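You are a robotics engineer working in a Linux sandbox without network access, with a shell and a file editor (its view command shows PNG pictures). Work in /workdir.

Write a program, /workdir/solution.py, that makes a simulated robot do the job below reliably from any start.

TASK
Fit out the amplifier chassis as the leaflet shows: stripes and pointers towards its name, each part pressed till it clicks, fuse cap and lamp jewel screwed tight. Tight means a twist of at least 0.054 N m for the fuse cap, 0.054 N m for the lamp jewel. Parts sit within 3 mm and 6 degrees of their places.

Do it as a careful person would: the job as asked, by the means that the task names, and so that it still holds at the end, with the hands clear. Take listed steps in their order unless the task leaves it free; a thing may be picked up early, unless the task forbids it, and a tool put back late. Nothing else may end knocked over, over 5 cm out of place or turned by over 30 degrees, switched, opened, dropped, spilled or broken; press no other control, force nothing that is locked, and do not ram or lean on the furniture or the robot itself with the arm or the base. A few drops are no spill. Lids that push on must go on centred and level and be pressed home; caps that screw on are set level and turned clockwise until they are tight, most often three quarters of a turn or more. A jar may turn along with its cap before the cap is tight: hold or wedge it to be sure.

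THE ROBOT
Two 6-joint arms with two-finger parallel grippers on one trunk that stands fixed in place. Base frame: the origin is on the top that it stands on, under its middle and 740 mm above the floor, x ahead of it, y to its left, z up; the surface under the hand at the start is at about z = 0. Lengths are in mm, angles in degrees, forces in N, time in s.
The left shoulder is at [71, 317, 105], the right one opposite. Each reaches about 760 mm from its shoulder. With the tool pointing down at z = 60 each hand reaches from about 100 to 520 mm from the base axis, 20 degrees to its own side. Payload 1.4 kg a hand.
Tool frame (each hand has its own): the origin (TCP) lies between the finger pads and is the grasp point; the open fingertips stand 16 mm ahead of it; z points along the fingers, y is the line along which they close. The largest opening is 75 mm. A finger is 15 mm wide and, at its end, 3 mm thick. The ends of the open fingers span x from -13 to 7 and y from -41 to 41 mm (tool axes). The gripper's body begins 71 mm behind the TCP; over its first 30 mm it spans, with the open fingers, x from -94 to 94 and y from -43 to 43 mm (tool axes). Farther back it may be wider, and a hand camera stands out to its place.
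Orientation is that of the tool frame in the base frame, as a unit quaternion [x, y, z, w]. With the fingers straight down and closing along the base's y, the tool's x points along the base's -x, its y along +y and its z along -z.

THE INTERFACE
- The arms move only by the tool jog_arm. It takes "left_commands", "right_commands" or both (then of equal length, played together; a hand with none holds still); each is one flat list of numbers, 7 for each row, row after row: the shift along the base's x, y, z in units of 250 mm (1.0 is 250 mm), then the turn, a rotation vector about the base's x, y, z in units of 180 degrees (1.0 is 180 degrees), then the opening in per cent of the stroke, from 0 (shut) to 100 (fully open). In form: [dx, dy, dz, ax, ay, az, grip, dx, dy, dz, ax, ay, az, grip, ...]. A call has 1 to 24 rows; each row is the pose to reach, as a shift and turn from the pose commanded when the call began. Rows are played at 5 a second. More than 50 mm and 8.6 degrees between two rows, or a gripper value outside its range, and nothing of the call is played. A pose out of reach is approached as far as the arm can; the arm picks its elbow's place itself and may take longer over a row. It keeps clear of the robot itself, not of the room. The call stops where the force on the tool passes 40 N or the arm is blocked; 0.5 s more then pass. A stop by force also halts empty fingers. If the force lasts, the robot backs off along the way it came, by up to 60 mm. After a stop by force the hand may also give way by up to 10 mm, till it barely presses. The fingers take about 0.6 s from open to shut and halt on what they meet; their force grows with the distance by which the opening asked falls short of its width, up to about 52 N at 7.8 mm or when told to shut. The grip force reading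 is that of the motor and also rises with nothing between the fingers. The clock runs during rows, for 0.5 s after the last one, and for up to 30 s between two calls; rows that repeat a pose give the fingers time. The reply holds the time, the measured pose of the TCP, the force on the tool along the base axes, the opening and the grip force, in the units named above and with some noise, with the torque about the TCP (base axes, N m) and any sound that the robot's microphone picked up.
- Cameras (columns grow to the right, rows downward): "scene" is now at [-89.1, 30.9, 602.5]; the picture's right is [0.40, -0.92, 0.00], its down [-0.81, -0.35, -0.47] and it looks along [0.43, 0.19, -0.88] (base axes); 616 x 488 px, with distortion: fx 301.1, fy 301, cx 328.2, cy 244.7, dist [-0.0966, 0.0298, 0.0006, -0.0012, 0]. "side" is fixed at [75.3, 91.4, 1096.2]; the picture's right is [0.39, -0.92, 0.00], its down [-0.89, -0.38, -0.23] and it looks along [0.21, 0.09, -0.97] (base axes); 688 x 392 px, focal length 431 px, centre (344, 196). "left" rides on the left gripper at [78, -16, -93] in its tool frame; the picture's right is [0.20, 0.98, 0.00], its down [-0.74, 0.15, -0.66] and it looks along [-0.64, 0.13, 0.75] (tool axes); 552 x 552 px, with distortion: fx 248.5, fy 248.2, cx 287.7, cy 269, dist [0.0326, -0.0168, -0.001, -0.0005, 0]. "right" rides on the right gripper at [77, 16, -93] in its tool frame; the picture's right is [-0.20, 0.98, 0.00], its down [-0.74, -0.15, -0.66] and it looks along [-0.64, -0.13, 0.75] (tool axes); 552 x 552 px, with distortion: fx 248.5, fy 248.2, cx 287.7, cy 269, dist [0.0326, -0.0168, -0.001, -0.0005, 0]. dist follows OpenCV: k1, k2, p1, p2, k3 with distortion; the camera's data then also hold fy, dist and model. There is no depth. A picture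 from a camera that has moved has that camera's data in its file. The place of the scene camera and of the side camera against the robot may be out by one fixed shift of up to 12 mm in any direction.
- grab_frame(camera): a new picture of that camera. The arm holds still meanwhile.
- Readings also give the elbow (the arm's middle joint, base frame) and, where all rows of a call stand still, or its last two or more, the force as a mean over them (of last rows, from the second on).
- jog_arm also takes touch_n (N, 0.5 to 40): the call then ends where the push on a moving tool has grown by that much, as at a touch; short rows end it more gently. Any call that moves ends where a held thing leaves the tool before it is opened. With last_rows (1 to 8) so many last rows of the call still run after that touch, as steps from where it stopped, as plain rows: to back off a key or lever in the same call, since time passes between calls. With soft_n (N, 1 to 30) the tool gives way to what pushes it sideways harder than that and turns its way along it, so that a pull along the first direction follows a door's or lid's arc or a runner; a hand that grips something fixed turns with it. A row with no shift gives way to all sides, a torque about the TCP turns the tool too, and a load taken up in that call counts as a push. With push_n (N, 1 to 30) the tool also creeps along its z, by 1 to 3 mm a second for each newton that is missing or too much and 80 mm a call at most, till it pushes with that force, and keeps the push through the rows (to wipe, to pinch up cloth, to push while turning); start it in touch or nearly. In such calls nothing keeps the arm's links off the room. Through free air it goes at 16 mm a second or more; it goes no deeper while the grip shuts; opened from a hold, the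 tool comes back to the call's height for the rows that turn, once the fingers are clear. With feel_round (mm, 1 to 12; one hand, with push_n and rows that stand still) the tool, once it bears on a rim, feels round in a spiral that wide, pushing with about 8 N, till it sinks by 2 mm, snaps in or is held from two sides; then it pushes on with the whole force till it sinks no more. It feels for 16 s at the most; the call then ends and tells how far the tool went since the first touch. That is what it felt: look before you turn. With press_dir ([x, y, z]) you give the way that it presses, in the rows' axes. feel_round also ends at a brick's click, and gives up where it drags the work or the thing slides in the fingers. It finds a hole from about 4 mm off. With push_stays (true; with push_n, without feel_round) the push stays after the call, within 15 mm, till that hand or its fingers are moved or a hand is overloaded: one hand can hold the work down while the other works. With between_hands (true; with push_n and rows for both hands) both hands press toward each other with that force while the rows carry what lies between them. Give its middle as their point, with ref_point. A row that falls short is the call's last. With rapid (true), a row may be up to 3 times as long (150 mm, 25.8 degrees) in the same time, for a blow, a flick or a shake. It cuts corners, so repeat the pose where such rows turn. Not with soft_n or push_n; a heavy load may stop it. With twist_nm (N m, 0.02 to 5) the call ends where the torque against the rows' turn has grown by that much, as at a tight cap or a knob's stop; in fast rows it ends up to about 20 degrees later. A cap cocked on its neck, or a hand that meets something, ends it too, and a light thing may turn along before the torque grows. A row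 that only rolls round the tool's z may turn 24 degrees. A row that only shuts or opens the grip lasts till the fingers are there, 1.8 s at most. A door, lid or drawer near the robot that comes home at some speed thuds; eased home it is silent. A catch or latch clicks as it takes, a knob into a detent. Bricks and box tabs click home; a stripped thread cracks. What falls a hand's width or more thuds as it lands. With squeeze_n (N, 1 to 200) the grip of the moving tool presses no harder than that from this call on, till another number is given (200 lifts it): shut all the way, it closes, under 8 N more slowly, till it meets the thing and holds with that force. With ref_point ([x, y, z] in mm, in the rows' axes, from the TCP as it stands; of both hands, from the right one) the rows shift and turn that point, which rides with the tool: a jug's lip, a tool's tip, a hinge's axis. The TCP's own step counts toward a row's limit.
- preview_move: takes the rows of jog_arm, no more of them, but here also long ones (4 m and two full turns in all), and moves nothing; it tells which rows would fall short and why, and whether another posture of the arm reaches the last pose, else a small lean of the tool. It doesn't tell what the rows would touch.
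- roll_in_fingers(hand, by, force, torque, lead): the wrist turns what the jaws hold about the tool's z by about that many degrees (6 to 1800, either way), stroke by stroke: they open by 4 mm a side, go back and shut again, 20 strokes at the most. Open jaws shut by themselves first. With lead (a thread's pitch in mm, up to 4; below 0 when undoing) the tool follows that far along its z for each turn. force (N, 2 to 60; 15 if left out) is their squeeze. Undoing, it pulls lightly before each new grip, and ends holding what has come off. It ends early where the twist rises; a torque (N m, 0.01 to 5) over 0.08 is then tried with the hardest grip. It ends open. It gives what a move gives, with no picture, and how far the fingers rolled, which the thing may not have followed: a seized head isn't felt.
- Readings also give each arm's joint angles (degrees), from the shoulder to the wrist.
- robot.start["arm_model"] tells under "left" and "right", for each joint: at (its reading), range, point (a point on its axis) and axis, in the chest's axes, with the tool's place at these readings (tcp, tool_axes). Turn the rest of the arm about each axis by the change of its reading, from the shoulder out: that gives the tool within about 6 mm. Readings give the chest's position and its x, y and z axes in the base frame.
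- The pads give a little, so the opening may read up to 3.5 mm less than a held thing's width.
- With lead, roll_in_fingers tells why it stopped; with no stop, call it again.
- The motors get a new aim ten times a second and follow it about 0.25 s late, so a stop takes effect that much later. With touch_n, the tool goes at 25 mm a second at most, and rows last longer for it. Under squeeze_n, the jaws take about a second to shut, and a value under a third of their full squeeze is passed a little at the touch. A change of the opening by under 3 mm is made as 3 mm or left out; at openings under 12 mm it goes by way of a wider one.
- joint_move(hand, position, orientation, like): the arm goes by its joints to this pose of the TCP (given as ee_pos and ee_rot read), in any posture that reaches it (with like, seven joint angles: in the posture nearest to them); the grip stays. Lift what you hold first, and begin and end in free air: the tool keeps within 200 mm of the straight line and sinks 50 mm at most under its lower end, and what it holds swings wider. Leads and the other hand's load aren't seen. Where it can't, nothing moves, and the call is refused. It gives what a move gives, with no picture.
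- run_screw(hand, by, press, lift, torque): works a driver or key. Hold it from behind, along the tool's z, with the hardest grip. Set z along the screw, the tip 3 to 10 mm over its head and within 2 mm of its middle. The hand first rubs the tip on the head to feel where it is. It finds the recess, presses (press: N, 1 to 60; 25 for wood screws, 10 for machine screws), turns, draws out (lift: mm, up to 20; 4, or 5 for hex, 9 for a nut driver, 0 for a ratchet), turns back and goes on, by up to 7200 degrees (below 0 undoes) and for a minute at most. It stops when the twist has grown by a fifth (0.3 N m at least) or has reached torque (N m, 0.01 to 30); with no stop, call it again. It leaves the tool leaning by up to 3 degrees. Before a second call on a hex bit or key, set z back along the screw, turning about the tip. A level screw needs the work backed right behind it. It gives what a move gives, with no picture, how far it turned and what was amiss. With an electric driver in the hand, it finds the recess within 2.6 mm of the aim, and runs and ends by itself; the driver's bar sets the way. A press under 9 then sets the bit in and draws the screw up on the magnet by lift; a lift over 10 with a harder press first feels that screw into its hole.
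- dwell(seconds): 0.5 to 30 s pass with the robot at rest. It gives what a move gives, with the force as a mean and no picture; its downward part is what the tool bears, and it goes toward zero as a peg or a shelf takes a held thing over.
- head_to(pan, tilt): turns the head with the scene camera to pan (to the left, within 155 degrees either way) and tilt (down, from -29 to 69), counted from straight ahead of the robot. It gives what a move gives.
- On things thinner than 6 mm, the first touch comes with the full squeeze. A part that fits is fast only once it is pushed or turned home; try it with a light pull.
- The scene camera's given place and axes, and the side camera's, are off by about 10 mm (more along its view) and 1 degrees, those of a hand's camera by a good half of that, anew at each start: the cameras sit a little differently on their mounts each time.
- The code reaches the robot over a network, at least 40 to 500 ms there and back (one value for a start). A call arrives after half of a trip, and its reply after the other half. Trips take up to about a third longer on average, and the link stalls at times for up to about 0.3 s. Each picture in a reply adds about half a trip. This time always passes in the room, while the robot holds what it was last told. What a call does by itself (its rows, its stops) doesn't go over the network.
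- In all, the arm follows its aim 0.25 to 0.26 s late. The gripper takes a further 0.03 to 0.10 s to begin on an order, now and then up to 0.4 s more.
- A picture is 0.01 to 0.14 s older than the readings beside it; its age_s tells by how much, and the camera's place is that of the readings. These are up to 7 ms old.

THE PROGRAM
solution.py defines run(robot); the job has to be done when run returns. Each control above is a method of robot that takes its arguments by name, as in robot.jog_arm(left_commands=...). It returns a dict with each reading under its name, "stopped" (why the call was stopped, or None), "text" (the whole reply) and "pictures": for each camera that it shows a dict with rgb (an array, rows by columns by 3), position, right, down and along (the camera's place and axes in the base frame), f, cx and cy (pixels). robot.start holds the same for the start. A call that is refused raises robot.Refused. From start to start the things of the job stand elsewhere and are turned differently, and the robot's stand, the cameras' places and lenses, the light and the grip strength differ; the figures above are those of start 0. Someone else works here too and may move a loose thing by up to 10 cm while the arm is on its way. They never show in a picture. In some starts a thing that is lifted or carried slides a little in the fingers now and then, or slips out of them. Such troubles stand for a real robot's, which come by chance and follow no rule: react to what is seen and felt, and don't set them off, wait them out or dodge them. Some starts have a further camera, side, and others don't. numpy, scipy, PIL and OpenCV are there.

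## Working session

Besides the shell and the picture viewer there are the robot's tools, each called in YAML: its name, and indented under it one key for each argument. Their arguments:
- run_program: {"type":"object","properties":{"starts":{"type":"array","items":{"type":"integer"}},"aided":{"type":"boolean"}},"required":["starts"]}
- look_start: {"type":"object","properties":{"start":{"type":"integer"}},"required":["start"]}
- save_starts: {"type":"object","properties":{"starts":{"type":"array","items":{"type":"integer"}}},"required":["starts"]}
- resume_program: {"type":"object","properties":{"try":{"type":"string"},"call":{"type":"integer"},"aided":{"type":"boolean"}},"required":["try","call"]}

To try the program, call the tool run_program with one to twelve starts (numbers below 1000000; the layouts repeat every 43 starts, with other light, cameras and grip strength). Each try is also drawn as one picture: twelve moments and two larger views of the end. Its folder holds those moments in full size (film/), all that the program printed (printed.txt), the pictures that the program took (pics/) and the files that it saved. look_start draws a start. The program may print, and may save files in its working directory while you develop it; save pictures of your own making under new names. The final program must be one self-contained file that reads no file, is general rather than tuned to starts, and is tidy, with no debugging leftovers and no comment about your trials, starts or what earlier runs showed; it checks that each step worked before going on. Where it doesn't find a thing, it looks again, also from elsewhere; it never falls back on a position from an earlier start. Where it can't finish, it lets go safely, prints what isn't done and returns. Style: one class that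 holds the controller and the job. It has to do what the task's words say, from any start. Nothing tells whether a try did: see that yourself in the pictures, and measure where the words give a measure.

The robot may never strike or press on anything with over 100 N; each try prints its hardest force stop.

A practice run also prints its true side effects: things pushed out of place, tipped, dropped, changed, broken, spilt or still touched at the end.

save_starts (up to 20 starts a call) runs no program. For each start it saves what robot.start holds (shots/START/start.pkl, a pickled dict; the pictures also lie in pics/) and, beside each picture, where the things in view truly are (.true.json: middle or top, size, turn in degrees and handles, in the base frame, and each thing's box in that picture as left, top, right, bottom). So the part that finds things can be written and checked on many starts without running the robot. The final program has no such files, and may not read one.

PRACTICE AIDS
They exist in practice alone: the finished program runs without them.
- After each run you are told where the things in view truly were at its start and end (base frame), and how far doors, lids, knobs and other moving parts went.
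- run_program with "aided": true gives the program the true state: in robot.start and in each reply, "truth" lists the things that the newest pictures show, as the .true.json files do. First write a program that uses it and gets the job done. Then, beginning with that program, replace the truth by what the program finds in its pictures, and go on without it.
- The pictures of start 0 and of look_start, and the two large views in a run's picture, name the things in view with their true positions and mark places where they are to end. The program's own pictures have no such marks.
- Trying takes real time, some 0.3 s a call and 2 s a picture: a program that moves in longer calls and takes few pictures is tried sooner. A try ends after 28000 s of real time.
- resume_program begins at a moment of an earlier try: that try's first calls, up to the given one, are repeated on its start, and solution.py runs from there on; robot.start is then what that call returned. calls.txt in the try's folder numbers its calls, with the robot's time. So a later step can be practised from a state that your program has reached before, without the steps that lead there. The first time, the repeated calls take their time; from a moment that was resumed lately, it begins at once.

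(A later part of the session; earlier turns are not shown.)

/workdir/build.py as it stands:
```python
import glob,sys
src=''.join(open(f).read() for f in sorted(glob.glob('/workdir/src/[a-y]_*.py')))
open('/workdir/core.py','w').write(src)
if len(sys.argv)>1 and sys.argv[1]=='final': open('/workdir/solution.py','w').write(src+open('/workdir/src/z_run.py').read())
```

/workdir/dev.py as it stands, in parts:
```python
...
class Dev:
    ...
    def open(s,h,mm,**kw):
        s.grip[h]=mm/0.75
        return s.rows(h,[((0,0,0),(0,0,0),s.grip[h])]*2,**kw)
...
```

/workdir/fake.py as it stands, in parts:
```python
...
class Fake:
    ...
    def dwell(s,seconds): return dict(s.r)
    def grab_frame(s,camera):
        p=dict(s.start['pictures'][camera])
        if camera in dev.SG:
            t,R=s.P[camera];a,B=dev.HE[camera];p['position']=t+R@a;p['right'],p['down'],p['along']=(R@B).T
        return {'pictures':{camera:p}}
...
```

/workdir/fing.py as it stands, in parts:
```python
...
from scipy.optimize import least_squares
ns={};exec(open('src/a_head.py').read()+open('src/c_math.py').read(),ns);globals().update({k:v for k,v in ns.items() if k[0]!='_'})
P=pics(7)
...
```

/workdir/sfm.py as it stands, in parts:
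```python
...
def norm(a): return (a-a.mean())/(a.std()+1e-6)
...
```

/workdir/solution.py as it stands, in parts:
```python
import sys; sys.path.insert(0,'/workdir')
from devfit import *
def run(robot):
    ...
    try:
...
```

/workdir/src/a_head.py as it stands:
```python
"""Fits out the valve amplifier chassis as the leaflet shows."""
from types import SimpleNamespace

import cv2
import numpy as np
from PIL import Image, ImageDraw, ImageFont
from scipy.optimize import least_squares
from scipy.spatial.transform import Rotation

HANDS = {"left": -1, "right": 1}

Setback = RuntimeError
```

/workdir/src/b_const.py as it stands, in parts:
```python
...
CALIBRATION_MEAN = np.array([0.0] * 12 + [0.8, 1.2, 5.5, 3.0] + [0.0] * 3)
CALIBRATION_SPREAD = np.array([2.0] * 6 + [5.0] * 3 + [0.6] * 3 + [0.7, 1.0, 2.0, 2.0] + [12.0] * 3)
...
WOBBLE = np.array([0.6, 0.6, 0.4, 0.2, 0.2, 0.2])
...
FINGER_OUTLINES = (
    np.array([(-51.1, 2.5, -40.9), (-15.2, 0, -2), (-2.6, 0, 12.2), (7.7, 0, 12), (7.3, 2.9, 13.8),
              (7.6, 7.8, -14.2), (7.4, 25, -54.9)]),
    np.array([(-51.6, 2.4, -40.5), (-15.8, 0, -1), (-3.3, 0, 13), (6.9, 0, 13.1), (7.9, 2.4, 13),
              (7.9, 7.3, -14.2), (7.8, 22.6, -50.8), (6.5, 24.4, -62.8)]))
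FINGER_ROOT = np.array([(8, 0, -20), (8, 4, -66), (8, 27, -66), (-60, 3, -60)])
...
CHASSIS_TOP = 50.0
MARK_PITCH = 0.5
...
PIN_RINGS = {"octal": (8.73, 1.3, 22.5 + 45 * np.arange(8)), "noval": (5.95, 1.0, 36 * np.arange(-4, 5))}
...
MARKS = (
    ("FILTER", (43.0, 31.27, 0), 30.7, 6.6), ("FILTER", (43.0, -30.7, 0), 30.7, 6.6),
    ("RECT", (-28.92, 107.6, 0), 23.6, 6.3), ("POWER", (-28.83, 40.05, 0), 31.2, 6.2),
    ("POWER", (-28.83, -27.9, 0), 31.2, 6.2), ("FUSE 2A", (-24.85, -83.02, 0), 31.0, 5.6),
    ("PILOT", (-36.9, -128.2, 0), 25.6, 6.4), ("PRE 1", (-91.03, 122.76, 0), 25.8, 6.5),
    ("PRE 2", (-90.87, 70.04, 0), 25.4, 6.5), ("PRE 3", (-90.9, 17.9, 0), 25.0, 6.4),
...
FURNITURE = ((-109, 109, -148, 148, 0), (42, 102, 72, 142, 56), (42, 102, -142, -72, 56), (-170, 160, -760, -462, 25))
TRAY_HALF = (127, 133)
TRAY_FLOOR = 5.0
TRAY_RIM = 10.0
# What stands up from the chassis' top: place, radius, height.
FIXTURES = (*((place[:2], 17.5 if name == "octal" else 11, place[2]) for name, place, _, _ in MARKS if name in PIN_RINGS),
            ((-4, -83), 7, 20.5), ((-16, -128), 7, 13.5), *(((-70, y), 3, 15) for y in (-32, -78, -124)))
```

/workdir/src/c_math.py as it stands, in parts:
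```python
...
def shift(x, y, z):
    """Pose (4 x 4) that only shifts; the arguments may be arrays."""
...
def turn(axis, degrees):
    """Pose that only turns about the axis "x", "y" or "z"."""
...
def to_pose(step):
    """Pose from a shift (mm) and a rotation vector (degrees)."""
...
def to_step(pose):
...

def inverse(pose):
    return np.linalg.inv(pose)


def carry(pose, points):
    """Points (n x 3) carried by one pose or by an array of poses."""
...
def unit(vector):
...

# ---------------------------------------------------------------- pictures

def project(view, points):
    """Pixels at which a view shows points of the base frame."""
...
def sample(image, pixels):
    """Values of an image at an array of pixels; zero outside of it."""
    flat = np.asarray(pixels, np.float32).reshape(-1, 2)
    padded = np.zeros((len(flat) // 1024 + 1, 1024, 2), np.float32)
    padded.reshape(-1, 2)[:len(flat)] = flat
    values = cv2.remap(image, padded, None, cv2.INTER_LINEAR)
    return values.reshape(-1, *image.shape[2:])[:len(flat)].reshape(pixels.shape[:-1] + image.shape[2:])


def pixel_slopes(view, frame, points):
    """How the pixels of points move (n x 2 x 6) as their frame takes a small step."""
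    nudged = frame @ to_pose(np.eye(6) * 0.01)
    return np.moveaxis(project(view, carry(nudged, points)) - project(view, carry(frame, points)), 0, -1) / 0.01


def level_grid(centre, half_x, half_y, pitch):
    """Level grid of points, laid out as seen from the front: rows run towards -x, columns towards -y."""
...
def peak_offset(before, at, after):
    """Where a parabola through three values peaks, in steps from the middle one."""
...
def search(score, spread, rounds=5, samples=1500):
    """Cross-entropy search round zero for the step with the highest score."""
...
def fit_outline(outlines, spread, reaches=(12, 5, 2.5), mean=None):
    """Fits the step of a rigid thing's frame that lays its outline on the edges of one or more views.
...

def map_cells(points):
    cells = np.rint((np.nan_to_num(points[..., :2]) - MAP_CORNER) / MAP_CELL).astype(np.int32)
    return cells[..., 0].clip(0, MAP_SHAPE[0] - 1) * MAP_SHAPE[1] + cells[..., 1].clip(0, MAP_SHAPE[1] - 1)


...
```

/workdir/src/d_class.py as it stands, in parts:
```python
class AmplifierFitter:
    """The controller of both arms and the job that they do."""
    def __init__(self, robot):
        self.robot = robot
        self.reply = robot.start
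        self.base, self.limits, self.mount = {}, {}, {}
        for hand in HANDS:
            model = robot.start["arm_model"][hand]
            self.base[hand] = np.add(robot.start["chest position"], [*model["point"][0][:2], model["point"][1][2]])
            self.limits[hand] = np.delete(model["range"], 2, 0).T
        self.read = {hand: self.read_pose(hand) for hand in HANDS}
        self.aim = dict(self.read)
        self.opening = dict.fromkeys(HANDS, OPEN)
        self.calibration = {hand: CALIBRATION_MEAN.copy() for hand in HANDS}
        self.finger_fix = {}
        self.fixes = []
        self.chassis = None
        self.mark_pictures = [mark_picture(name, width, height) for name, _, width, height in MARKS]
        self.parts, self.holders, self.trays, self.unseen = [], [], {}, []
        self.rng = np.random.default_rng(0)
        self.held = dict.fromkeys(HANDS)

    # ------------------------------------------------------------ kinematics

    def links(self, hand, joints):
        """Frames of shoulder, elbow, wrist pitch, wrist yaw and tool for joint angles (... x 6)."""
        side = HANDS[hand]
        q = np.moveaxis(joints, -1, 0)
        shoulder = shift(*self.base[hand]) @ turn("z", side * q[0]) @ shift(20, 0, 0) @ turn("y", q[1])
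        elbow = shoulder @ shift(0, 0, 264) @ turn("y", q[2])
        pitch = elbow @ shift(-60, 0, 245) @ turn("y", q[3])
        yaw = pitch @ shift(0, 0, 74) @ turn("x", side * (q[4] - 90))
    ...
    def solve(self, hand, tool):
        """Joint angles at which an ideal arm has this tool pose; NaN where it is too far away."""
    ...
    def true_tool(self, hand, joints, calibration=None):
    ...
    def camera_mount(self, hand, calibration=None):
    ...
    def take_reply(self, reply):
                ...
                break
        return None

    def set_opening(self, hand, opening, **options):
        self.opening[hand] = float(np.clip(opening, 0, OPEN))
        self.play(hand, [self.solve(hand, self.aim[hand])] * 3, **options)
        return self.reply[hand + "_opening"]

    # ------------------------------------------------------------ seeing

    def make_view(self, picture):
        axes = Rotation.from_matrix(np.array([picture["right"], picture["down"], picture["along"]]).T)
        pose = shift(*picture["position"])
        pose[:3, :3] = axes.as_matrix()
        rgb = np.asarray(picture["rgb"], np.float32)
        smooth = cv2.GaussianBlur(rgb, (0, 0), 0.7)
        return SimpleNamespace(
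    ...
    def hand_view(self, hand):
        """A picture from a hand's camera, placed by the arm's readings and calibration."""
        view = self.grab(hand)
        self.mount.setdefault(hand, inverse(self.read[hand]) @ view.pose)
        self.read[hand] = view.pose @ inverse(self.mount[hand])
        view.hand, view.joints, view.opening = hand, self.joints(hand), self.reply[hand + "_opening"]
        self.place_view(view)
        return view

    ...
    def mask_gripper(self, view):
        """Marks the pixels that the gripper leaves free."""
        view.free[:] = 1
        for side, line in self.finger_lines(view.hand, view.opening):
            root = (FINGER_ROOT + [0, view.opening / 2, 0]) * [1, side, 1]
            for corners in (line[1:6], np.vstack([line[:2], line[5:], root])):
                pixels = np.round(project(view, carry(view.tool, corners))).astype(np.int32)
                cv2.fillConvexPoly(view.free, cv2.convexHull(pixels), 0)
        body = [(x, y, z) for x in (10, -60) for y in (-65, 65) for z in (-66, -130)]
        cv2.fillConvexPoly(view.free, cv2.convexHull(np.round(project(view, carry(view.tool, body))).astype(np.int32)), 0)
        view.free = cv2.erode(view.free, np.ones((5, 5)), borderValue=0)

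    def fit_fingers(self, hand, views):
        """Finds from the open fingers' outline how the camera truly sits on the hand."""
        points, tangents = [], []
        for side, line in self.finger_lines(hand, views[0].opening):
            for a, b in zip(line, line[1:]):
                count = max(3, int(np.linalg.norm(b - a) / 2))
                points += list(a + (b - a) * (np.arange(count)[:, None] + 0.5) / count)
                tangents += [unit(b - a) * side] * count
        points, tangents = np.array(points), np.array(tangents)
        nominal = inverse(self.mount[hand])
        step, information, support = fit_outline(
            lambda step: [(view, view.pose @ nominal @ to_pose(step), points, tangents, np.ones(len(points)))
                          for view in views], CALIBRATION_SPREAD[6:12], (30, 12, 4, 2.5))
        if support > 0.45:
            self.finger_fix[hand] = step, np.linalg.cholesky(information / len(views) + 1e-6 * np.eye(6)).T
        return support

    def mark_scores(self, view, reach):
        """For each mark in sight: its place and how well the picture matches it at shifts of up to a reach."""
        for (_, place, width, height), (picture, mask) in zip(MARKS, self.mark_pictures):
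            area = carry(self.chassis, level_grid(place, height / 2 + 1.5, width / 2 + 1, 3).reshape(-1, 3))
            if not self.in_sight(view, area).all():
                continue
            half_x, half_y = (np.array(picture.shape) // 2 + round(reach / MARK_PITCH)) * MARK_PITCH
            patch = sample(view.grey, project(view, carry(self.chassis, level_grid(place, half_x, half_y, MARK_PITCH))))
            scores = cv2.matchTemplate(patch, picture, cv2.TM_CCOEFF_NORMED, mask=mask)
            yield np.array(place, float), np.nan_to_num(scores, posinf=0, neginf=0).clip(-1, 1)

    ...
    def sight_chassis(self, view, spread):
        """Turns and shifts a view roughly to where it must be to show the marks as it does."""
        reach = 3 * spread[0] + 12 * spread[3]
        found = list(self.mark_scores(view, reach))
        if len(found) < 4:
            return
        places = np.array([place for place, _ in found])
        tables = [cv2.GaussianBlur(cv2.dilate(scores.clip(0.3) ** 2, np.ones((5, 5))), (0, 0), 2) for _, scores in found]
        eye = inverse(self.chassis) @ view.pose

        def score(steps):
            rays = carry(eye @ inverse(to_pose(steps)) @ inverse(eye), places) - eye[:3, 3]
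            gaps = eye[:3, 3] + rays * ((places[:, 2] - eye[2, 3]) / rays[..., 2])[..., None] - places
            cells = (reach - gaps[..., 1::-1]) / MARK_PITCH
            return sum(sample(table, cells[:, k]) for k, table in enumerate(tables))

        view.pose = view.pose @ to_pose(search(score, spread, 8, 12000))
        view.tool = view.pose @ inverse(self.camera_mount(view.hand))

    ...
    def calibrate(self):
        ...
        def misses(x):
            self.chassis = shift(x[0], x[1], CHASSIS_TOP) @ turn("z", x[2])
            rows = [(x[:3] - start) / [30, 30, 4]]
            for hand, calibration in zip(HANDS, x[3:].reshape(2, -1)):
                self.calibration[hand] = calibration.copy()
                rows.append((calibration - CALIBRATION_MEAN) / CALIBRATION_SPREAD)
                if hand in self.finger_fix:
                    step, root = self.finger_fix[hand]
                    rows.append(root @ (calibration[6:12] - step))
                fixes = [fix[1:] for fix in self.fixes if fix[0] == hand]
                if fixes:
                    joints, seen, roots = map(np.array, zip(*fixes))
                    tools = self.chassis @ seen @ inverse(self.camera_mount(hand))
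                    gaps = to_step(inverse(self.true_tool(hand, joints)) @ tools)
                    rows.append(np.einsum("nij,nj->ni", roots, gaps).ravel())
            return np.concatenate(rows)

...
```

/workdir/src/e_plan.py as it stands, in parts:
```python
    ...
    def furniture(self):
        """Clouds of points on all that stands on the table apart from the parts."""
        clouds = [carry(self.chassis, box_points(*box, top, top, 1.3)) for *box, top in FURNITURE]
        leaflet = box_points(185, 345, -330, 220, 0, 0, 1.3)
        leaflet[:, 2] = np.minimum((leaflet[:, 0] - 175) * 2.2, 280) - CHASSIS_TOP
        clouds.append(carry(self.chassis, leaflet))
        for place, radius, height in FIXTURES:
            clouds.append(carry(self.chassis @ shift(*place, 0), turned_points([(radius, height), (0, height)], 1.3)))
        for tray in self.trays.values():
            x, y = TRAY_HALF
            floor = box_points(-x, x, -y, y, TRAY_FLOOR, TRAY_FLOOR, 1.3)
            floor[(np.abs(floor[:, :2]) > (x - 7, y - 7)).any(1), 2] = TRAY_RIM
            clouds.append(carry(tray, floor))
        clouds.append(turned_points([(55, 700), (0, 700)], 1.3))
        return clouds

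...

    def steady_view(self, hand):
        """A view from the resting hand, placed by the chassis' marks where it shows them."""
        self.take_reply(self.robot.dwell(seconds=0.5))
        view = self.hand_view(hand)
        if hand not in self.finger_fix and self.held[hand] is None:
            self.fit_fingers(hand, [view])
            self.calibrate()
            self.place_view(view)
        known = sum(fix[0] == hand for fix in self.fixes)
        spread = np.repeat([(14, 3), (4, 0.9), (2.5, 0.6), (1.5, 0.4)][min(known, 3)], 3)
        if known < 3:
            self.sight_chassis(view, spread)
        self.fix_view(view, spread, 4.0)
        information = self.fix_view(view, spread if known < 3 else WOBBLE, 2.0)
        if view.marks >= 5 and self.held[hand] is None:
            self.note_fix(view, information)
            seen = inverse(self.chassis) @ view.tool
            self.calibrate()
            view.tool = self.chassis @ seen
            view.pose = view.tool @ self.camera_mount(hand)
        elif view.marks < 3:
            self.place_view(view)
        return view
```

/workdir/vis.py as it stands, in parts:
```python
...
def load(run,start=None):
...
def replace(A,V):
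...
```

View /workdir/v/a.png

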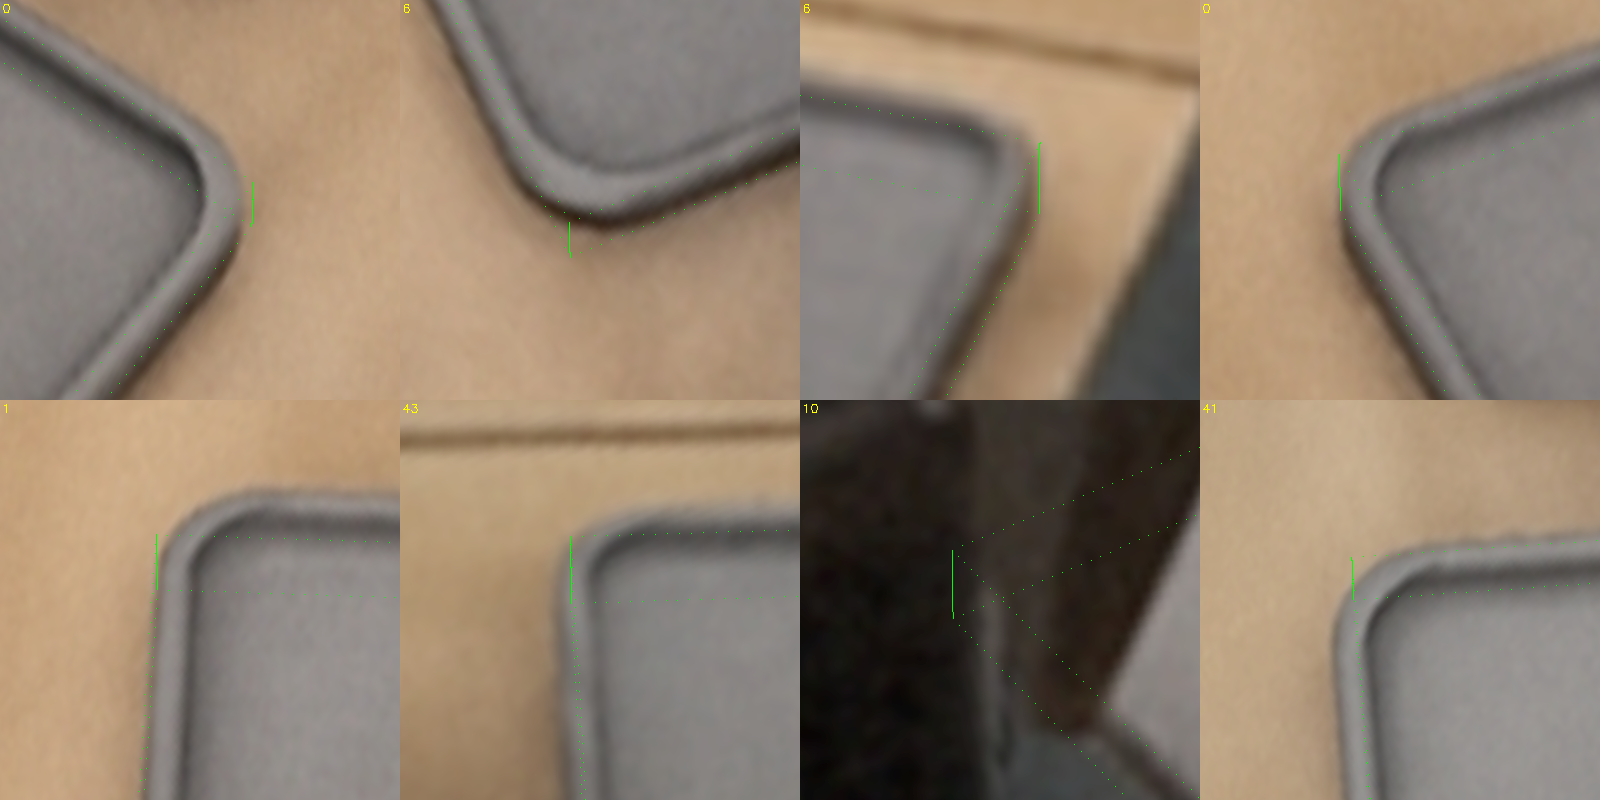

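```bash
cd /workdir; python3 - <<'E'
s=open('src/d_class.py').read()
a=s.index("    # ------------------------------------------------------------ seeing")
open('src/d_class.py','w').write(s[:a].rstrip('\n')+'\n')
s=open('src/d_class.py').read()
s=s.replace('''        self.fixes = []
        self.chassis = None
''','''        self.fixes = []
        self.places = []
        self.landmark = {}
''')
s=s.replace("self.parts, self.holders, self.trays, self.unseen = [], [], {}, []","self.parts, self.holders, self.unseen = [], [], []")
s=s.replace('''    # ------------------------------------------------------------ kinematics
''','''    def place(self, name):
        """Pose of the chassis or of the tray on a hand's side."""
        return self.places[self.landmark[name]]

    @property
    def chassis(self):
        return self.place("chassis")

    # ------------------------------------------------------------ kinematics
''')
open('src/d_class.py','w').write(s)
s=open('src/e_plan.py').read()
s=s[:s.index("    def steady_view")].rstrip('\n')+'\n'
s=s.replace("for tray in self.trays.values():","for tray in map(self.place, HANDS):")
open('src/e_plan.py','w').write(s)
s=open('src/b_const.py').read()
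s=s.replace("TRAY_HALF = (127, 133)\n","TRAY_HALF = (127.5, 133.5)\nTRAY_OFFSET = 310.0\n")
open('src/b_const.py','w').write(s)
s=open('src/c_math.py').read()
s=s.replace('''def pixel_slopes(''','''def gradients(image):
    smooth = cv2.GaussianBlur(image, (0, 0), 0.7)
    return [np.atleast_3d(cv2.Sobel(smooth, -1, 1 - k, k, scale=1 / 8)) for k in (0, 1)]


def in_sight(view, points):
    return sample(view.free, project(view, points)) > 0.99


def pixel_slopes(''')
s=s.replace('''def map_cells(''','''def tray_outline(eye):
    """Points and tangents of a tray's outer edge as it shows from a point in its frame."""
    points, tangents = [], []
    for outward in np.array([(1, 0, 0), (0, 1, 0), (-1, 0, 0), (0, -1, 0)]):
        tangent = np.cross([0, 0, 1], outward)
        half, length = np.abs(outward[:2]) @ TRAY_HALF, np.abs(tangent[:2]) @ TRAY_HALF - 14
        sight = unit(np.array([eye @ outward - half, eye[2]]))
        height = TRAY_EDGE if sight[0] > 0 else TRAY_RIM - TRAY_EDGE
        middle = outward * (half - TRAY_EDGE * (1 - sight[1])) + [0, 0, height - TRAY_EDGE * sight[0]]
        points += [middle + t * tangent for t in np.linspace(-length, length, 40)]
        tangents += [tangent] * 40
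    return np.array(points), np.array(tangents)


def map_cells(''')
open('src/c_math.py','w').write(s)
s=open('src/b_const.py').read()
s=s.replace("TRAY_RIM = 10.0\n","TRAY_RIM = 10.0\nTRAY_EDGE = 2.0\n")
open('src/b_const.py','w').write(s)
E
cat > src/f_see.py <<'E'

    # ------------------------------------------------------------ placing the cameras

    def make_view(self, picture):
        axes = Rotation.from_matrix(np.array([picture["right"], picture["down"], picture["along"]]).T)
        pose = shift(*picture["position"])
        pose[:3, :3] = axes.as_matrix()
        rgb = np.asarray(picture["rgb"], np.float32)
        return SimpleNamespace(
            pose=pose, rgb=rgb, grey=rgb.mean(2), gradients=gradients(rgb), free=np.ones(rgb.shape[:2], np.float32),
            focal=np.array([picture["f"], picture.get("fy", picture["f"])]), fixes={}, marks=0,
            centre=np.array([picture["cx"], picture["cy"]]), dist=picture.get("dist", np.zeros(5)))

    def grab(self, camera):
        return self.make_view(self.robot.grab_frame(camera=camera)["pictures"][camera])

    def hand_view(self, hand):
        """A picture from a hand's camera, placed by the arm's readings and calibration."""
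        view = self.grab(hand)
        self.mount.setdefault(hand, inverse(self.read[hand]) @ view.pose)
        self.read[hand] = view.pose @ inverse(self.mount[hand])
        view.hand, view.joints, view.opening = hand, self.joints(hand), self.reply[hand + "_opening"]
        self.place_view(view)
        if hand not in self.finger_fix and self.held[hand] is None:
            self.fit_fingers(view)
        self.mask_gripper(view)
        return view

    def steady_view(self, hand):
        """A view from the resting hand, placed exactly by the chassis and the trays where it shows them."""
        self.take_reply(self.robot.dwell(seconds=0.5))
        view = self.hand_view(hand)
        self.anchor(view)
        return view

    def anchor(self, view):
        """Finds the landmarks in a view and improves the calibration by them."""
        known = sum(fix.hand == view.hand for fix in self.fixes)
        spread = np.repeat([(14, 3), (6, 1.2), (4, 0.8), (3, 0.6), (2, 0.4)][min(known, 4)], 3)
        if known < 4:
            self.sight_chassis(view, spread)
        self.fix_by_marks(view, spread, 4.0)
        self.fix_by_marks(view, spread, 2.0)
        if known or view.fixes:
            for side in HANDS:
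                self.fix_by_tray(view, side, spread)
        if view.fixes:
            self.note_fixes(view)
            self.calibrate()
        self.place_view(view)

    def place_view(self, view):
        """Sets the pose of a view from the arm's readings and from the landmarks found in it."""
        tool, mount = self.true_tool(view.hand, view.joints), self.camera_mount(view.hand)
        information, pull = np.diag(WOBBLE ** -2.0), np.zeros(6)
        for index, (seen, known) in view.fixes.items():
            information = information + known
            pull += known @ to_step(inverse(tool) @ self.places[index] @ seen @ inverse(mount))
        view.tool = tool @ to_pose(np.linalg.solve(information, pull))
        view.pose = view.tool @ mount

    def finger_lines(self, hand, opening):
        for outline, side in zip(FINGER_OUTLINES, (HANDS[hand], -HANDS[hand])):
            yield side, (outline + [0, opening / 2, 0]) * [1, side, 1]

    def mask_gripper(self, view):
        """Marks the pixels that the gripper leaves free."""
        shapes = [[(x, y, z) for x in (10, -60) for y in (-65, 65) for z in (-66, -130)]]
        for side, line in self.finger_lines(view.hand, view.opening):
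            root = (FINGER_ROOT + [0, view.opening / 2, 0]) * [1, side, 1]
            shapes += [line[1:6], np.vstack([line[:2], line[5:], root])]
        for corners in shapes:
            pixels = np.round(project(view, carry(view.tool, corners))).astype(np.int32)
            cv2.fillConvexPoly(view.free, cv2.convexHull(pixels), 0)
        view.free = cv2.erode(view.free, np.ones((5, 5)), borderValue=0)

    def fit_fingers(self, view):
        """Finds from the open fingers' outline how the camera truly sits on the hand."""
        points, tangents = [], []
        for side, line in self.finger_lines(view.hand, view.opening):
            for a, b in zip(line, line[1:]):
                count = max(3, int(np.linalg.norm(b - a) / 2))
                points += list(a + (b - a) * (np.arange(count)[:, None] + 0.5) / count)
                tangents += [unit(b - a) * side] * count
        nominal = view.pose @ inverse(self.mount[view.hand])
        step, information, support = fit_outline(
            lambda step: [(view, nominal @ to_pose(step), np.array(points), np.array(tangents), np.ones(len(points)))],
            CALIBRATION_SPREAD[6:12], (30, 12, 4, 2.5))
        if support > 0.5:
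            self.finger_fix[view.hand] = step, np.linalg.cholesky(information + 1e-6 * np.eye(6)).T
            self.calibration[view.hand][6:12] = step
            self.place_view(view)

    def mark_scores(self, view, reach):
        """For each mark in sight: its place and how well the picture matches it at shifts of up to a reach."""
        for (_, place, width, height), (picture, mask) in zip(MARKS, self.mark_pictures):
            area = carry(self.chassis, level_grid(place, height / 2 + 1.5, width / 2 + 1, 3).reshape(-1, 3))
            if not in_sight(view, area).all():
                continue
            half_x, half_y = (np.array(picture.shape) // 2 + round(reach / MARK_PITCH)) * MARK_PITCH
            patch = sample(view.grey, project(view, carry(self.chassis, level_grid(place, half_x, half_y, MARK_PITCH))))
            scores = cv2.matchTemplate(patch, picture, cv2.TM_CCOEFF_NORMED, mask=mask)
            yield np.array(place, float), np.nan_to_num(scores, posinf=0, neginf=0).clip(-1, 1)

    def sight_chassis(self, view, spread):
        """Turns and shifts a view roughly to where it must be to show the marks as it does."""
        reach = round(3 * spread[0] + 12 * spread[3])
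        found = list(self.mark_scores(view, reach))
        if len(found) < 5:
            return
        places = np.array([place for place, _ in found])
        tables = [cv2.GaussianBlur(cv2.dilate(scores.clip(0.3) ** 2, np.ones((5, 5))), (0, 0), 2) for _, scores in found]
        eye = inverse(self.chassis) @ view.pose

        def score(steps):
            rays = carry(eye @ inverse(to_pose(steps)) @ inverse(eye), places) - eye[:3, 3]
            gaps = eye[:3, 3] + rays * ((places[:, 2] - eye[2, 3]) / rays[..., 2])[..., None] - places
            cells = (reach - gaps[..., 1::-1]) / MARK_PITCH
            return sum(sample(table, cells[:, k]) for k, table in enumerate(tables))

        view.pose = view.pose @ to_pose(search(score, spread, 8, 12000))
        view.tool = view.pose @ inverse(self.camera_mount(view.hand))

    def fix_by_marks(self, view, spread, reach):
        """Places a view exactly by the names and sockets of the chassis."""
        places, pixels = [], []
        for place, scores in self.mark_scores(view, reach):
            row, column = np.unravel_index(scores.argmax(), scores.shape)
            if scores[row, column] > 0.7 and 0 < row < len(scores) - 1 and 0 < column < len(scores) - 1:
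                cell = np.array([row + peak_offset(*scores[row - 1:row + 2, column]),
                                 column + peak_offset(*scores[row, column - 1:column + 2])])
                places.append(place)
                pixels.append(project(view, carry(self.chassis, [place + [*(reach - cell * MARK_PITCH), 0]]))[0])
        view.marks = 0
        view.fixes.pop(self.landmark["chassis"], None)
        if len(places) < 2:
            return self.place_view(view)
        points, start, mount = carry(self.chassis, places), view.tool, self.camera_mount(view.hand)

        def misses(step):
            view.tool = start @ to_pose(step)
            view.pose = view.tool @ mount
            return (project(view, points) - pixels).ravel() / 0.15

        step = np.zeros(6)
        for scale in (30, 10, 4, 2, 2):
            gaps = misses(step)
            slopes = np.array([misses(step + 0.01 * e) - gaps for e in np.eye(6)]).T / 0.01
            weights = np.repeat(1 / (1 + (gaps.reshape(-1, 2) ** 2).sum(1) / scale ** 2), 2)
            information = slopes.T * weights @ slopes
            step -= np.linalg.solve(information + np.diag(spread ** -2.0), slopes.T @ (weights * gaps) + step / spread ** 2)
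        view.marks = int((np.linalg.norm(misses(step).reshape(-1, 2), axis=1) < 4).sum())
        if view.marks >= (2 if spread[0] <= 2 else 5):
            view.fixes[self.landmark["chassis"]] = inverse(self.chassis) @ view.pose, information
        else:
            self.place_view(view)

    def fix_by_tray(self, view, side, spread):
        """Finds where a view stands to a tray by the tray's grey edge against the wood."""
        index = self.landmark[side]
        sightings = sum(index in fix.indices for fix in self.fixes)
        spread = spread + np.repeat((0, 0) if sightings > 1 else (4, 0.5), 3)
        warmth = SimpleNamespace(**vars(view))
        warmth.gradients = gradients(cv2.GaussianBlur(view.rgb[..., 0] - view.rgb[..., 2], (0, 0), 0.5) * 1.5)
        in_tool = inverse(view.tool) @ self.places[index]
        points, tangents = tray_outline(carry(inverse(self.places[index]), view.pose[None, :3, 3])[0])
        placed = carry(self.places[index], points)
        shown = in_sight(view, placed) & ~self.behind_chassis(view, placed)
        shown &= np.linalg.norm(placed - view.pose[:3, 3], axis=1) < 450
        if shown.sum() < 35:
            return
        points, tangents = carry(in_tool, points[shown]), tangents[shown] @ in_tool[:3, :3].T
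        step, information, support = fit_outline(
            lambda step: [(warmth, view.tool @ to_pose(step), points, tangents, np.ones(len(points)))],
            spread, (6 * spread[0], 6, 3, 2.5))
        view.tray_support = getattr(view, "tray_support", {}) | {side: (round(support, 2), len(points))}
        if support > 0.45:
            view.fixes[index] = inverse(view.tool @ to_pose(step) @ in_tool) @ view.pose, information * 0.5

    def behind_chassis(self, view, points):
        line = carry(inverse(self.chassis), np.linspace(points, view.pose[:3, 3], 60)[1:])
        return np.any([(line > (x0, y0, -99)).all(-1) & (line < (x1, y1, top)).all(-1)
                       for x0, x1, y0, y1, top in FURNITURE], (0, 1))

    def note_fixes(self, view):
        """Keeps for the calibration how a view stood to its landmarks; all of them share the arm's wobble."""
        indices = (list(view.fixes) * 3)[:3]
        blocks = [view.fixes[index][1] * (k < len(view.fixes)) for k, index in enumerate(indices)]
        stacked = np.vstack(blocks)
        information = block_diag(*blocks) - stacked @ np.linalg.solve(sum(blocks) + np.diag(WOBBLE ** -2.0), stacked.T)
        values, vectors = np.linalg.eigh(information)
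        self.fixes.append(SimpleNamespace(
            hand=view.hand, joints=view.joints, indices=indices, seen=[view.fixes[index][0] for index in indices],
            root=(vectors * np.sqrt(values.clip(0))).T))

    def calibrate(self):
        """Fits both arms' errors and the landmarks' places to all the views that show landmarks."""
        start = np.array(self.places)
        fixes = {hand: [np.array([getattr(fix, key) for fix in self.fixes if fix.hand == hand])
                        for key in ("joints", "indices", "seen", "root")] for hand in HANDS}
        size = 2 * len(CALIBRATION_MEAN)

        def misses(x):
            moves = x[size:].reshape(-1, 3)
            places = start @ shift(moves[:, 0], moves[:, 1], 0) @ turn("z", moves[:, 2])
            self.places = list(places)
            rows = [(moves / [30, 30, 4]).ravel()]
            for hand, calibration in zip(HANDS, x[:size].reshape(2, -1)):
                self.calibration[hand] = calibration.copy()
                rows.append((calibration - CALIBRATION_MEAN) / CALIBRATION_SPREAD)
                if hand in self.finger_fix:
                    step, root = self.finger_fix[hand]
                    rows.append(root @ (calibration[6:12] - step))
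                joints, indices, seen, roots = fixes[hand]
                if len(joints):
                    tools = places[indices] @ seen @ inverse(self.camera_mount(hand))
                    gaps = small_step(inverse(self.true_tool(hand, joints))[:, None] @ tools)
                    rows.append(np.einsum("nij,nj->ni", roots, gaps.reshape(-1, 18)).ravel())
            return np.concatenate(rows)

        guess = np.concatenate([*self.calibration.values(), np.zeros(3 * len(start))])
        return misses(least_squares(misses, guess, loss="soft_l1", f_scale=2.0, max_nfev=8, ftol=1e-3, x_scale="jac").x)

    def set_landmark(self, name, pose):
        self.landmark[name] = len(self.places)
        self.places.append(pose)

    def find_chassis(self, view):
        """How well a picture of the scene camera shows the chassis, and the chassis' rough pose in it."""
        pitch = 3.0
        grid = level_grid((330, 0, CHASSIS_TOP + 14), 330, 720, pitch)
        ground = np.log(sample(view.rgb, project(view, grid)).min(2) + 20)
        ground -= cv2.GaussianBlur(ground, (0, 0), 8)
        plan = level_grid(0, 114, 150, pitch)
        window = np.ones(plan.shape[:2], np.float32)
        contrast = np.sqrt(cv2.matchTemplate(ground ** 2, window, cv2.TM_CCORR) + 0.01 * window.size)
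        best = (-1, None)
        for yaw in range(-44, 45, 2):
            local = carry(turn("z", -yaw), plan)
            drawn = np.zeros(plan.shape[:2], np.float32)
            for name, place, width, height in MARKS:
                gap = local[..., :2] - place[:2]
                if name in PIN_RINGS:
                    drawn += np.linalg.norm(gap, axis=-1) < width * 0.8
                else:
                    drawn += 0.4 * (np.abs(gap) < (height / 2, width / 2)).all(-1)
            drawn = cv2.GaussianBlur(drawn, (0, 0), 1) - cv2.GaussianBlur(drawn, (0, 0), 8)
            _, score, _, (column, row) = cv2.minMaxLoc(
                cv2.matchTemplate(ground, drawn, cv2.TM_CCOEFF) / np.linalg.norm(drawn) / contrast)
            if score > best[0]:
                x, y, _ = grid[row + len(plan) // 2, column + plan.shape[1] // 2]
                best = (score, shift(x, y, CHASSIS_TOP) @ turn("z", yaw))
        return best
E
python3 - <<'E'
s=open('/workdir/src/c_math.py').read()
s=s.replace('''def inverse(pose):''','''def small_step(pose):
    """Like to_step, for turns of a few degrees and arrays of any shape."""
    skew = pose[..., :3, :3] - np.swapaxes(pose[..., :3, :3], -1, -2)
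    return np.concatenate([pose[..., :3, 3], np.degrees(skew[..., [2, 0, 1], [1, 2, 0]]) / 2], -1)


def inverse(pose):''')
s=s.replace("    values = cv2.remap(image, padded, None, cv2.INTER_LINEAR)\n","    values = cv2.remap(image, padded, None, cv2.INTER_LINEAR)\n")
open('/workdir/src/c_math.py','w').write(s)
s=open('/workdir/src/a_head.py').read()
s=s.replace("from scipy.optimize","from scipy.linalg import block_diag\nfrom scipy.optimize")
open('/workdir/src/a_head.py','w').write(s)
E
python3 build.py
cat > t6.py <<'E'
from vis import *
import time,dev,core
def redo(V,chassis,mount,verbose=True):
    A=AmplifierFitter(SimpleNamespace(start=pickle.load(open('/workdir/shots/0/start.pkl','rb'))))
    A.mount=mount;A.set_landmark('chassis',chassis)
    for h,s in HANDS.items(): A.set_landmark(h,chassis@shift(0,-s*TRAY_OFFSET,-CHASSIS_TOP))
    for v in V:
        t=time.time()
        v.rgb=v.rgb.astype(np.float32);v.grey=v.rgb.mean(2);v.gradients=gradients(v.rgb);v.free=np.ones(v.grey.shape,np.float32);v.fixes={};v.tray_support={}
        A.place_view(v)
        if v.hand not in A.finger_fix: A.fit_fingers(v)
        A.mask_gripper(v);p=inverse(A.chassis)@v.tool
        if not A.fixes:
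            A.anchor(v)
        else: A.anchor(v)
        if verbose: print(v.hand,v.marks,v.tray_support,to_step(inverse(A.chassis@p)@v.tool),round(time.time()-t,1))
    for v in V: A.place_view(v)
    return A
if __name__=='__main__':
  for st in (42,15):
    D=pickle.load(open(f'runs/008_start{st}/views.pkl','rb'));V=[v for v in D['views'] if v.n not in (0,1)]
    A=redo(V,D['chassis'],D['mount'])
    print([to_step(inverse(A.chassis)@A.place(h))[[0,1,5]] for h in HANDS],A.calibration,(A.calibrate()**2).sum())
E
python3 t6.py
```

```text
right 17 {'right': (np.float64(0.59), 64)} [ 2.39  1.59  0.64  0.82 -1.63 -0.49] 1.5
right 12 {} [-0.65 -2.74 -0.76 -0.89 -0.26  0.  ] 0.8
right 13 {} [-5.07 -0.13  0.69  0.02  0.05 -0.39] 0.8
right 0 {'right': (np.float64(0.23), 141)} [-0.  0.  0. -0. -0.  0.] 0.5
right 5 {'right': (np.float64(0.21), 104)} [-2.66  0.15 -5.11 -0.13  0.08 -0.17] 0.7
right 0 {'right': (np.float64(0.18), 144)} [-0.  0.  0. -0.  0. -0.] 0.1
right 0 {'right': (np.float64(0.1), 97)} [-0.  0.  0.  0. -0. -0.] 0.0
right 0 {'right': (np.float64(0.25), 66)} [ 0.  0. -0.  0.  0.  0.] 0.0
left 15 {'left': (np.float64(0.51), 37)} [-6.55 -2.95  0.18 -0.06  0.82  2.2 ] 1.2
left 12 {} [-2.9   1.44  0.07 -0.56 -0.2  -0.05] 0.8
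left 15 {} [-7.01 -0.16  0.77 -0.16 -0.07  0.56] 0.8
left 0 {'left': (np.float64(0.24), 99)} [ 0.  0.  0.  0. -0. -0.] 0.0
left 0 {'left': (np.float64(0.07), 84)} [ 0.  0. -0.  0. -0.  0.] 0.0
left 0 {'left': (np.float64(0.16), 81)} [-0.  0.  0.  0.  0. -0.] 0.1
left 0 {'left': (np.float64(0.13), 101)} [-0.  0.  0. -0.  0. -0.] 0.0
left 0 {'left': (np.float64(0.02), 75)} [-0.  0. -0. -0.  0.  0.] 0.0
left 0 {'left': (np.float64(0.08), 91)} [ 0.  0. -0.  0.  0.  0.] 0.0
left 0 {'left': (np.float64(0.22), 56)} [ 0. -0. -0.  0. -0.  0.] 0.0
[array([-10.69, 308.57,  -0.2 ]), array([  16.63, -290.86,   -0.05])] {'left': array([ 0.83, -0.71,  0.15,  1.2 , -0.36, -0.24, -0.01, -0.25,  9.21, -0.04,  0.11,  0.48,  0.87,  1.06,  5.61,  2.24,  2.37,  3.29, -2.52]), 'right': array([ 1.34, -0.13, -1.46,  0.38,  1.6 ,  0.38, -1.46,  3.61,  1.51, -0.24,  0.04, -0.29,  0.78,  1.13,  5.6 ,  2.3 , -2.01, -3.6 , -5.45])} 171.52359143613077
right 6 {'right': (np.float64(0.47), 101)} [  5.27 -21.62   3.15   0.57   1.36  -2.1 ] 1.0
right 15 {} [ 3.17 -0.58  3.   -1.94  0.05  0.33] 0.9
right 16 {} [-5.69  2.05  1.28  0.25  0.83  0.4 ] 0.9
right 9 {'right': (np.float64(0.43), 66)} [-7.28  0.97  0.18  0.14 -0.23 -0.21] 0.8
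right 0 {'right': (np.float64(0.3), 101)} [ 0.  0. -0. -0. -0.  0.] 0.1
right 0 {'right': (np.float64(0.34), 56)} [ 0. -0.  0.  0.  0. -0.] 0.0
right 0 {'right': (np.float64(0.22), 89)} [ 0.  0. -0.  0.  0. -0.] 0.0
right 0 {'right': (np.float64(0.31), 65)} [ 0. -0. -0.  0.  0. -0.] 0.0
left 15 {'left': (np.float64(0.33), 48)} [12.28 -4.77 -2.23  0.27 -0.2  -1.3 ] 1.4
left 11 {} [-2.53  0.68  3.46 -0.33 -0.31 -0.55] 0.9
left 12 {} [-3.45  1.26  0.44  0.09  0.12 -0.02] 0.9
left 0 {'left': (np.float64(0.15), 106)} [ 0.  0.  0. -0.  0.  0.] 0.1
left 0 {'left': (np.float64(0.36), 73)} [ 0.  0. -0.  0.  0.  0.] 0.1
left 0 {'left': (np.float64(0.14), 84)} [-0.  0.  0. -0. -0. -0.] 0.1
left 0 {'left': (np.float64(0.1), 88)} [-0. -0.  0.  0.  0.  0.] 0.1
left 0 {'left': (np.float64(0.1), 127)} [ 0.  0.  0.  0. -0.  0.] 0.1
left 0 {'left': (np.float64(0.24), 127)} [-0.  0. -0.  0.  0.  0.] 0.1
left 0 {'left': (np.float64(0.16), 75)} [ 0.  0.  0.  0. -0. -0.] 0.0
[array([  1.98, 309.77,  -0.73]), array([   3.87, -289.23,   -0.18])] {'left': array([ 0.2 ,  0.74, -0.24, -0.51,  0.04,  1.13,  0.82, -2.12,  2.46,  0.1 ,  0.11, -0.12,  0.85,  0.97,  5.04,  2.63, -4.99, -3.05,  4.47]), 'right': array([ -1.24,  -0.45,  -2.03,   5.57,   1.28,  -3.55,   2.84,  10.69,  -4.41,   0.59,   0.11,  -0.01,   1.46,   1.  ,   5.88,   1.83,   4.74,   3.09, -14.19])} 480.38636482169693
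```

```bash
cd /workdir; sed -i 's/points, tangents, np.ones(len(points)))\],\n            spread, (6/X/' src/f_see.py; python3 - <<'E'
s=open('/workdir/src/f_see.py').read()
s=s.replace("points, tangents, np.ones(len(points)))],\n            spread, (6","points, tangents, -np.ones(len(points)))],\n            spread, (6")
s=s.replace("(round(support, 2), len(points))","(round(float(support), 2), len(points))")
open('/workdir/src/f_see.py','w').write(s)
E
python3 build.py; python3 t6.py
```

```text
right 17 {'right': (0.77, 64)} [ 2.53  1.84  0.22  0.98 -1.66 -0.5 ] 1.4
right 12 {} [-0.73 -3.1   0.83  0.01  0.48  0.08] 0.8
right 13 {} [-5.06 -0.14  0.69  0.01  0.04 -0.39] 0.8
right 0 {'right': (0.71, 143)} [-4.08 -1.52  4.94 -0.19  0.02 -0.59] 0.7
right 0 {'right': (0.79, 98)} [-2.38  0.21 -1.83 -0.07 -0.27  0.1 ] 0.2
right 0 {'right': (0.74, 132)} [-2.1  -4.62 -1.09  0.31 -0.38 -0.2 ] 0.3
right 0 {'right': (0.78, 95)} [-0.33 -0.88 -0.77  0.11 -0.11 -0.08] 0.1
right 0 {'right': (0.67, 59)} [ 0.12 -2.07 -0.95  0.45  0.01 -0.14] 0.1
left 15 {'left': (0.35, 35)} [-8.11 -4.05  0.44  0.08  0.91  3.47] 1.3
left 12 {} [-3.18  1.9   0.27 -0.6  -0.49 -0.44] 0.9
left 15 {} [-6.88 -0.32  0.7  -0.14 -0.07  0.56] 0.9
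left 0 {'left': (0.75, 103)} [ 0.86 -1.79  2.24  0.18 -0.01 -0.02] 0.3
left 0 {'left': (0.78, 85)} [-4.43  8.92  3.84 -0.33  0.26  0.05] 0.4
left 0 {'left': (0.66, 90)} [-3.13 -1.5   0.82 -0.06  0.07  0.16] 0.2
left 0 {'left': (0.61, 112)} [ 1.26 -0.06  1.89 -0.05 -0.04 -0.14] 0.2
left 0 {'left': (0.62, 76)} [-6.3   3.55  3.06 -0.07 -0.05  0.06] 0.2
left 0 {'left': (0.69, 89)} [ 1.73  2.05  0.62 -0.02  0.04 -0.1 ] 0.2
left 0 {'left': (0.63, 63)} [ 0.06 -0.28  0.02  0.04  0.02  0.06] 0.1
[array([  6.39, 311.88,  -0.26]), array([   3.32, -309.62,    0.02])] {'left': array([  0.43,  -0.87,  -3.63,   5.06,  -0.81,  -1.7 ,   0.31,  -0.31,   8.91,  -0.16,   0.54,   0.36,   1.33,   1.22,   4.09,   2.23,   2.82,   2.64, -20.81]), 'right': array([ 1.29, -0.69, -0.46,  0.35,  1.51,  0.93, -1.15,  3.45,  0.83, -0.46,  0.15, -0.72,  0.79, -0.23,  2.35,  2.94, -2.79, -2.64, -5.78])} 517.9496898802072
right 6 {'right': (0.71, 101)} [  4.79 -18.71   1.06   2.8    1.94  -1.71] 1.1
right 15 {} [ 1.39  0.2   2.3  -0.99 -0.78 -0.08] 0.9
right 16 {} [-4.76  1.39  1.26  0.31  0.04 -0.31] 0.9
right 9 {'right': (0.84, 62)} [-5.93  0.61  1.06  0.2  -0.55 -0.38] 0.8
right 0 {'right': (0.78, 95)} [-2.64 -0.67  2.87 -0.39 -0.64 -0.08] 0.2
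right 0 {'right': (0.95, 61)} [ 0.15 -2.51 -0.38  0.35  0.08 -0.23] 0.2
right 0 {'right': (0.79, 96)} [-0.74 -0.18  0.27  0.07 -0.32  0.08] 0.1
right 0 {'right': (0.71, 64)} [ 0.36  0.08  0.05  0.01  0.02 -0.03] 0.1
left 15 {'left': (0.36, 53)} [18.91 -4.46 -2.59  0.32 -0.26 -1.32] 1.3
left 11 {} [-2.21  0.3   2.45 -0.7  -0.45 -0.16] 0.9
left 12 {} [-3.41  1.18  0.42  0.12  0.12 -0.04] 0.8
left 0 {'left': (0.68, 108)} [ 1.63 -1.52  2.18  0.09  0.1   0.  ] 0.3
left 0 {'left': (0.75, 71)} [-5.61 -5.    0.85  0.18  0.    0.08] 0.3
left 0 {'left': (0.79, 88)} [-1.98  2.9   1.15  0.4  -0.01 -0.  ] 0.2
left 0 {'left': (0.63, 91)} [ 0.59 -2.05  1.31  0.06 -0.12  0.06] 0.2
left 0 {'left': (0.64, 120)} [-3.86  1.45  1.79 -0.3  -0.27  0.17] 0.2
left 0 {'left': (0.8, 131)} [ 0.24  2.09  1.24  0.31 -0.03  0.15] 0.2
left 0 {'left': (0.8, 74)} [-2.83  1.55 -0.23  0.08 -0.3  -0.08] 0.2
[array([  1.96, 305.64,   0.04]), array([  -2.41, -307.63,    0.2 ])] {'left': array([ 1.22, -1.88,  0.27,  1.34, -0.05,  2.73,  1.08, -2.08,  2.28,  0.15,  0.39, -0.01,  0.96,  0.93,  3.58,  3.44, -4.06, -3.05, -9.52]), 'right': array([  0.01,  -1.37,  -1.11,   5.91,   1.42,  -3.55,   2.97,  10.51,  -4.47,   0.2 ,   0.31,  -0.49,   1.44,   1.03,   4.72,   1.62,   4.02,   3.08, -15.37])} 470.8054167405753
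```

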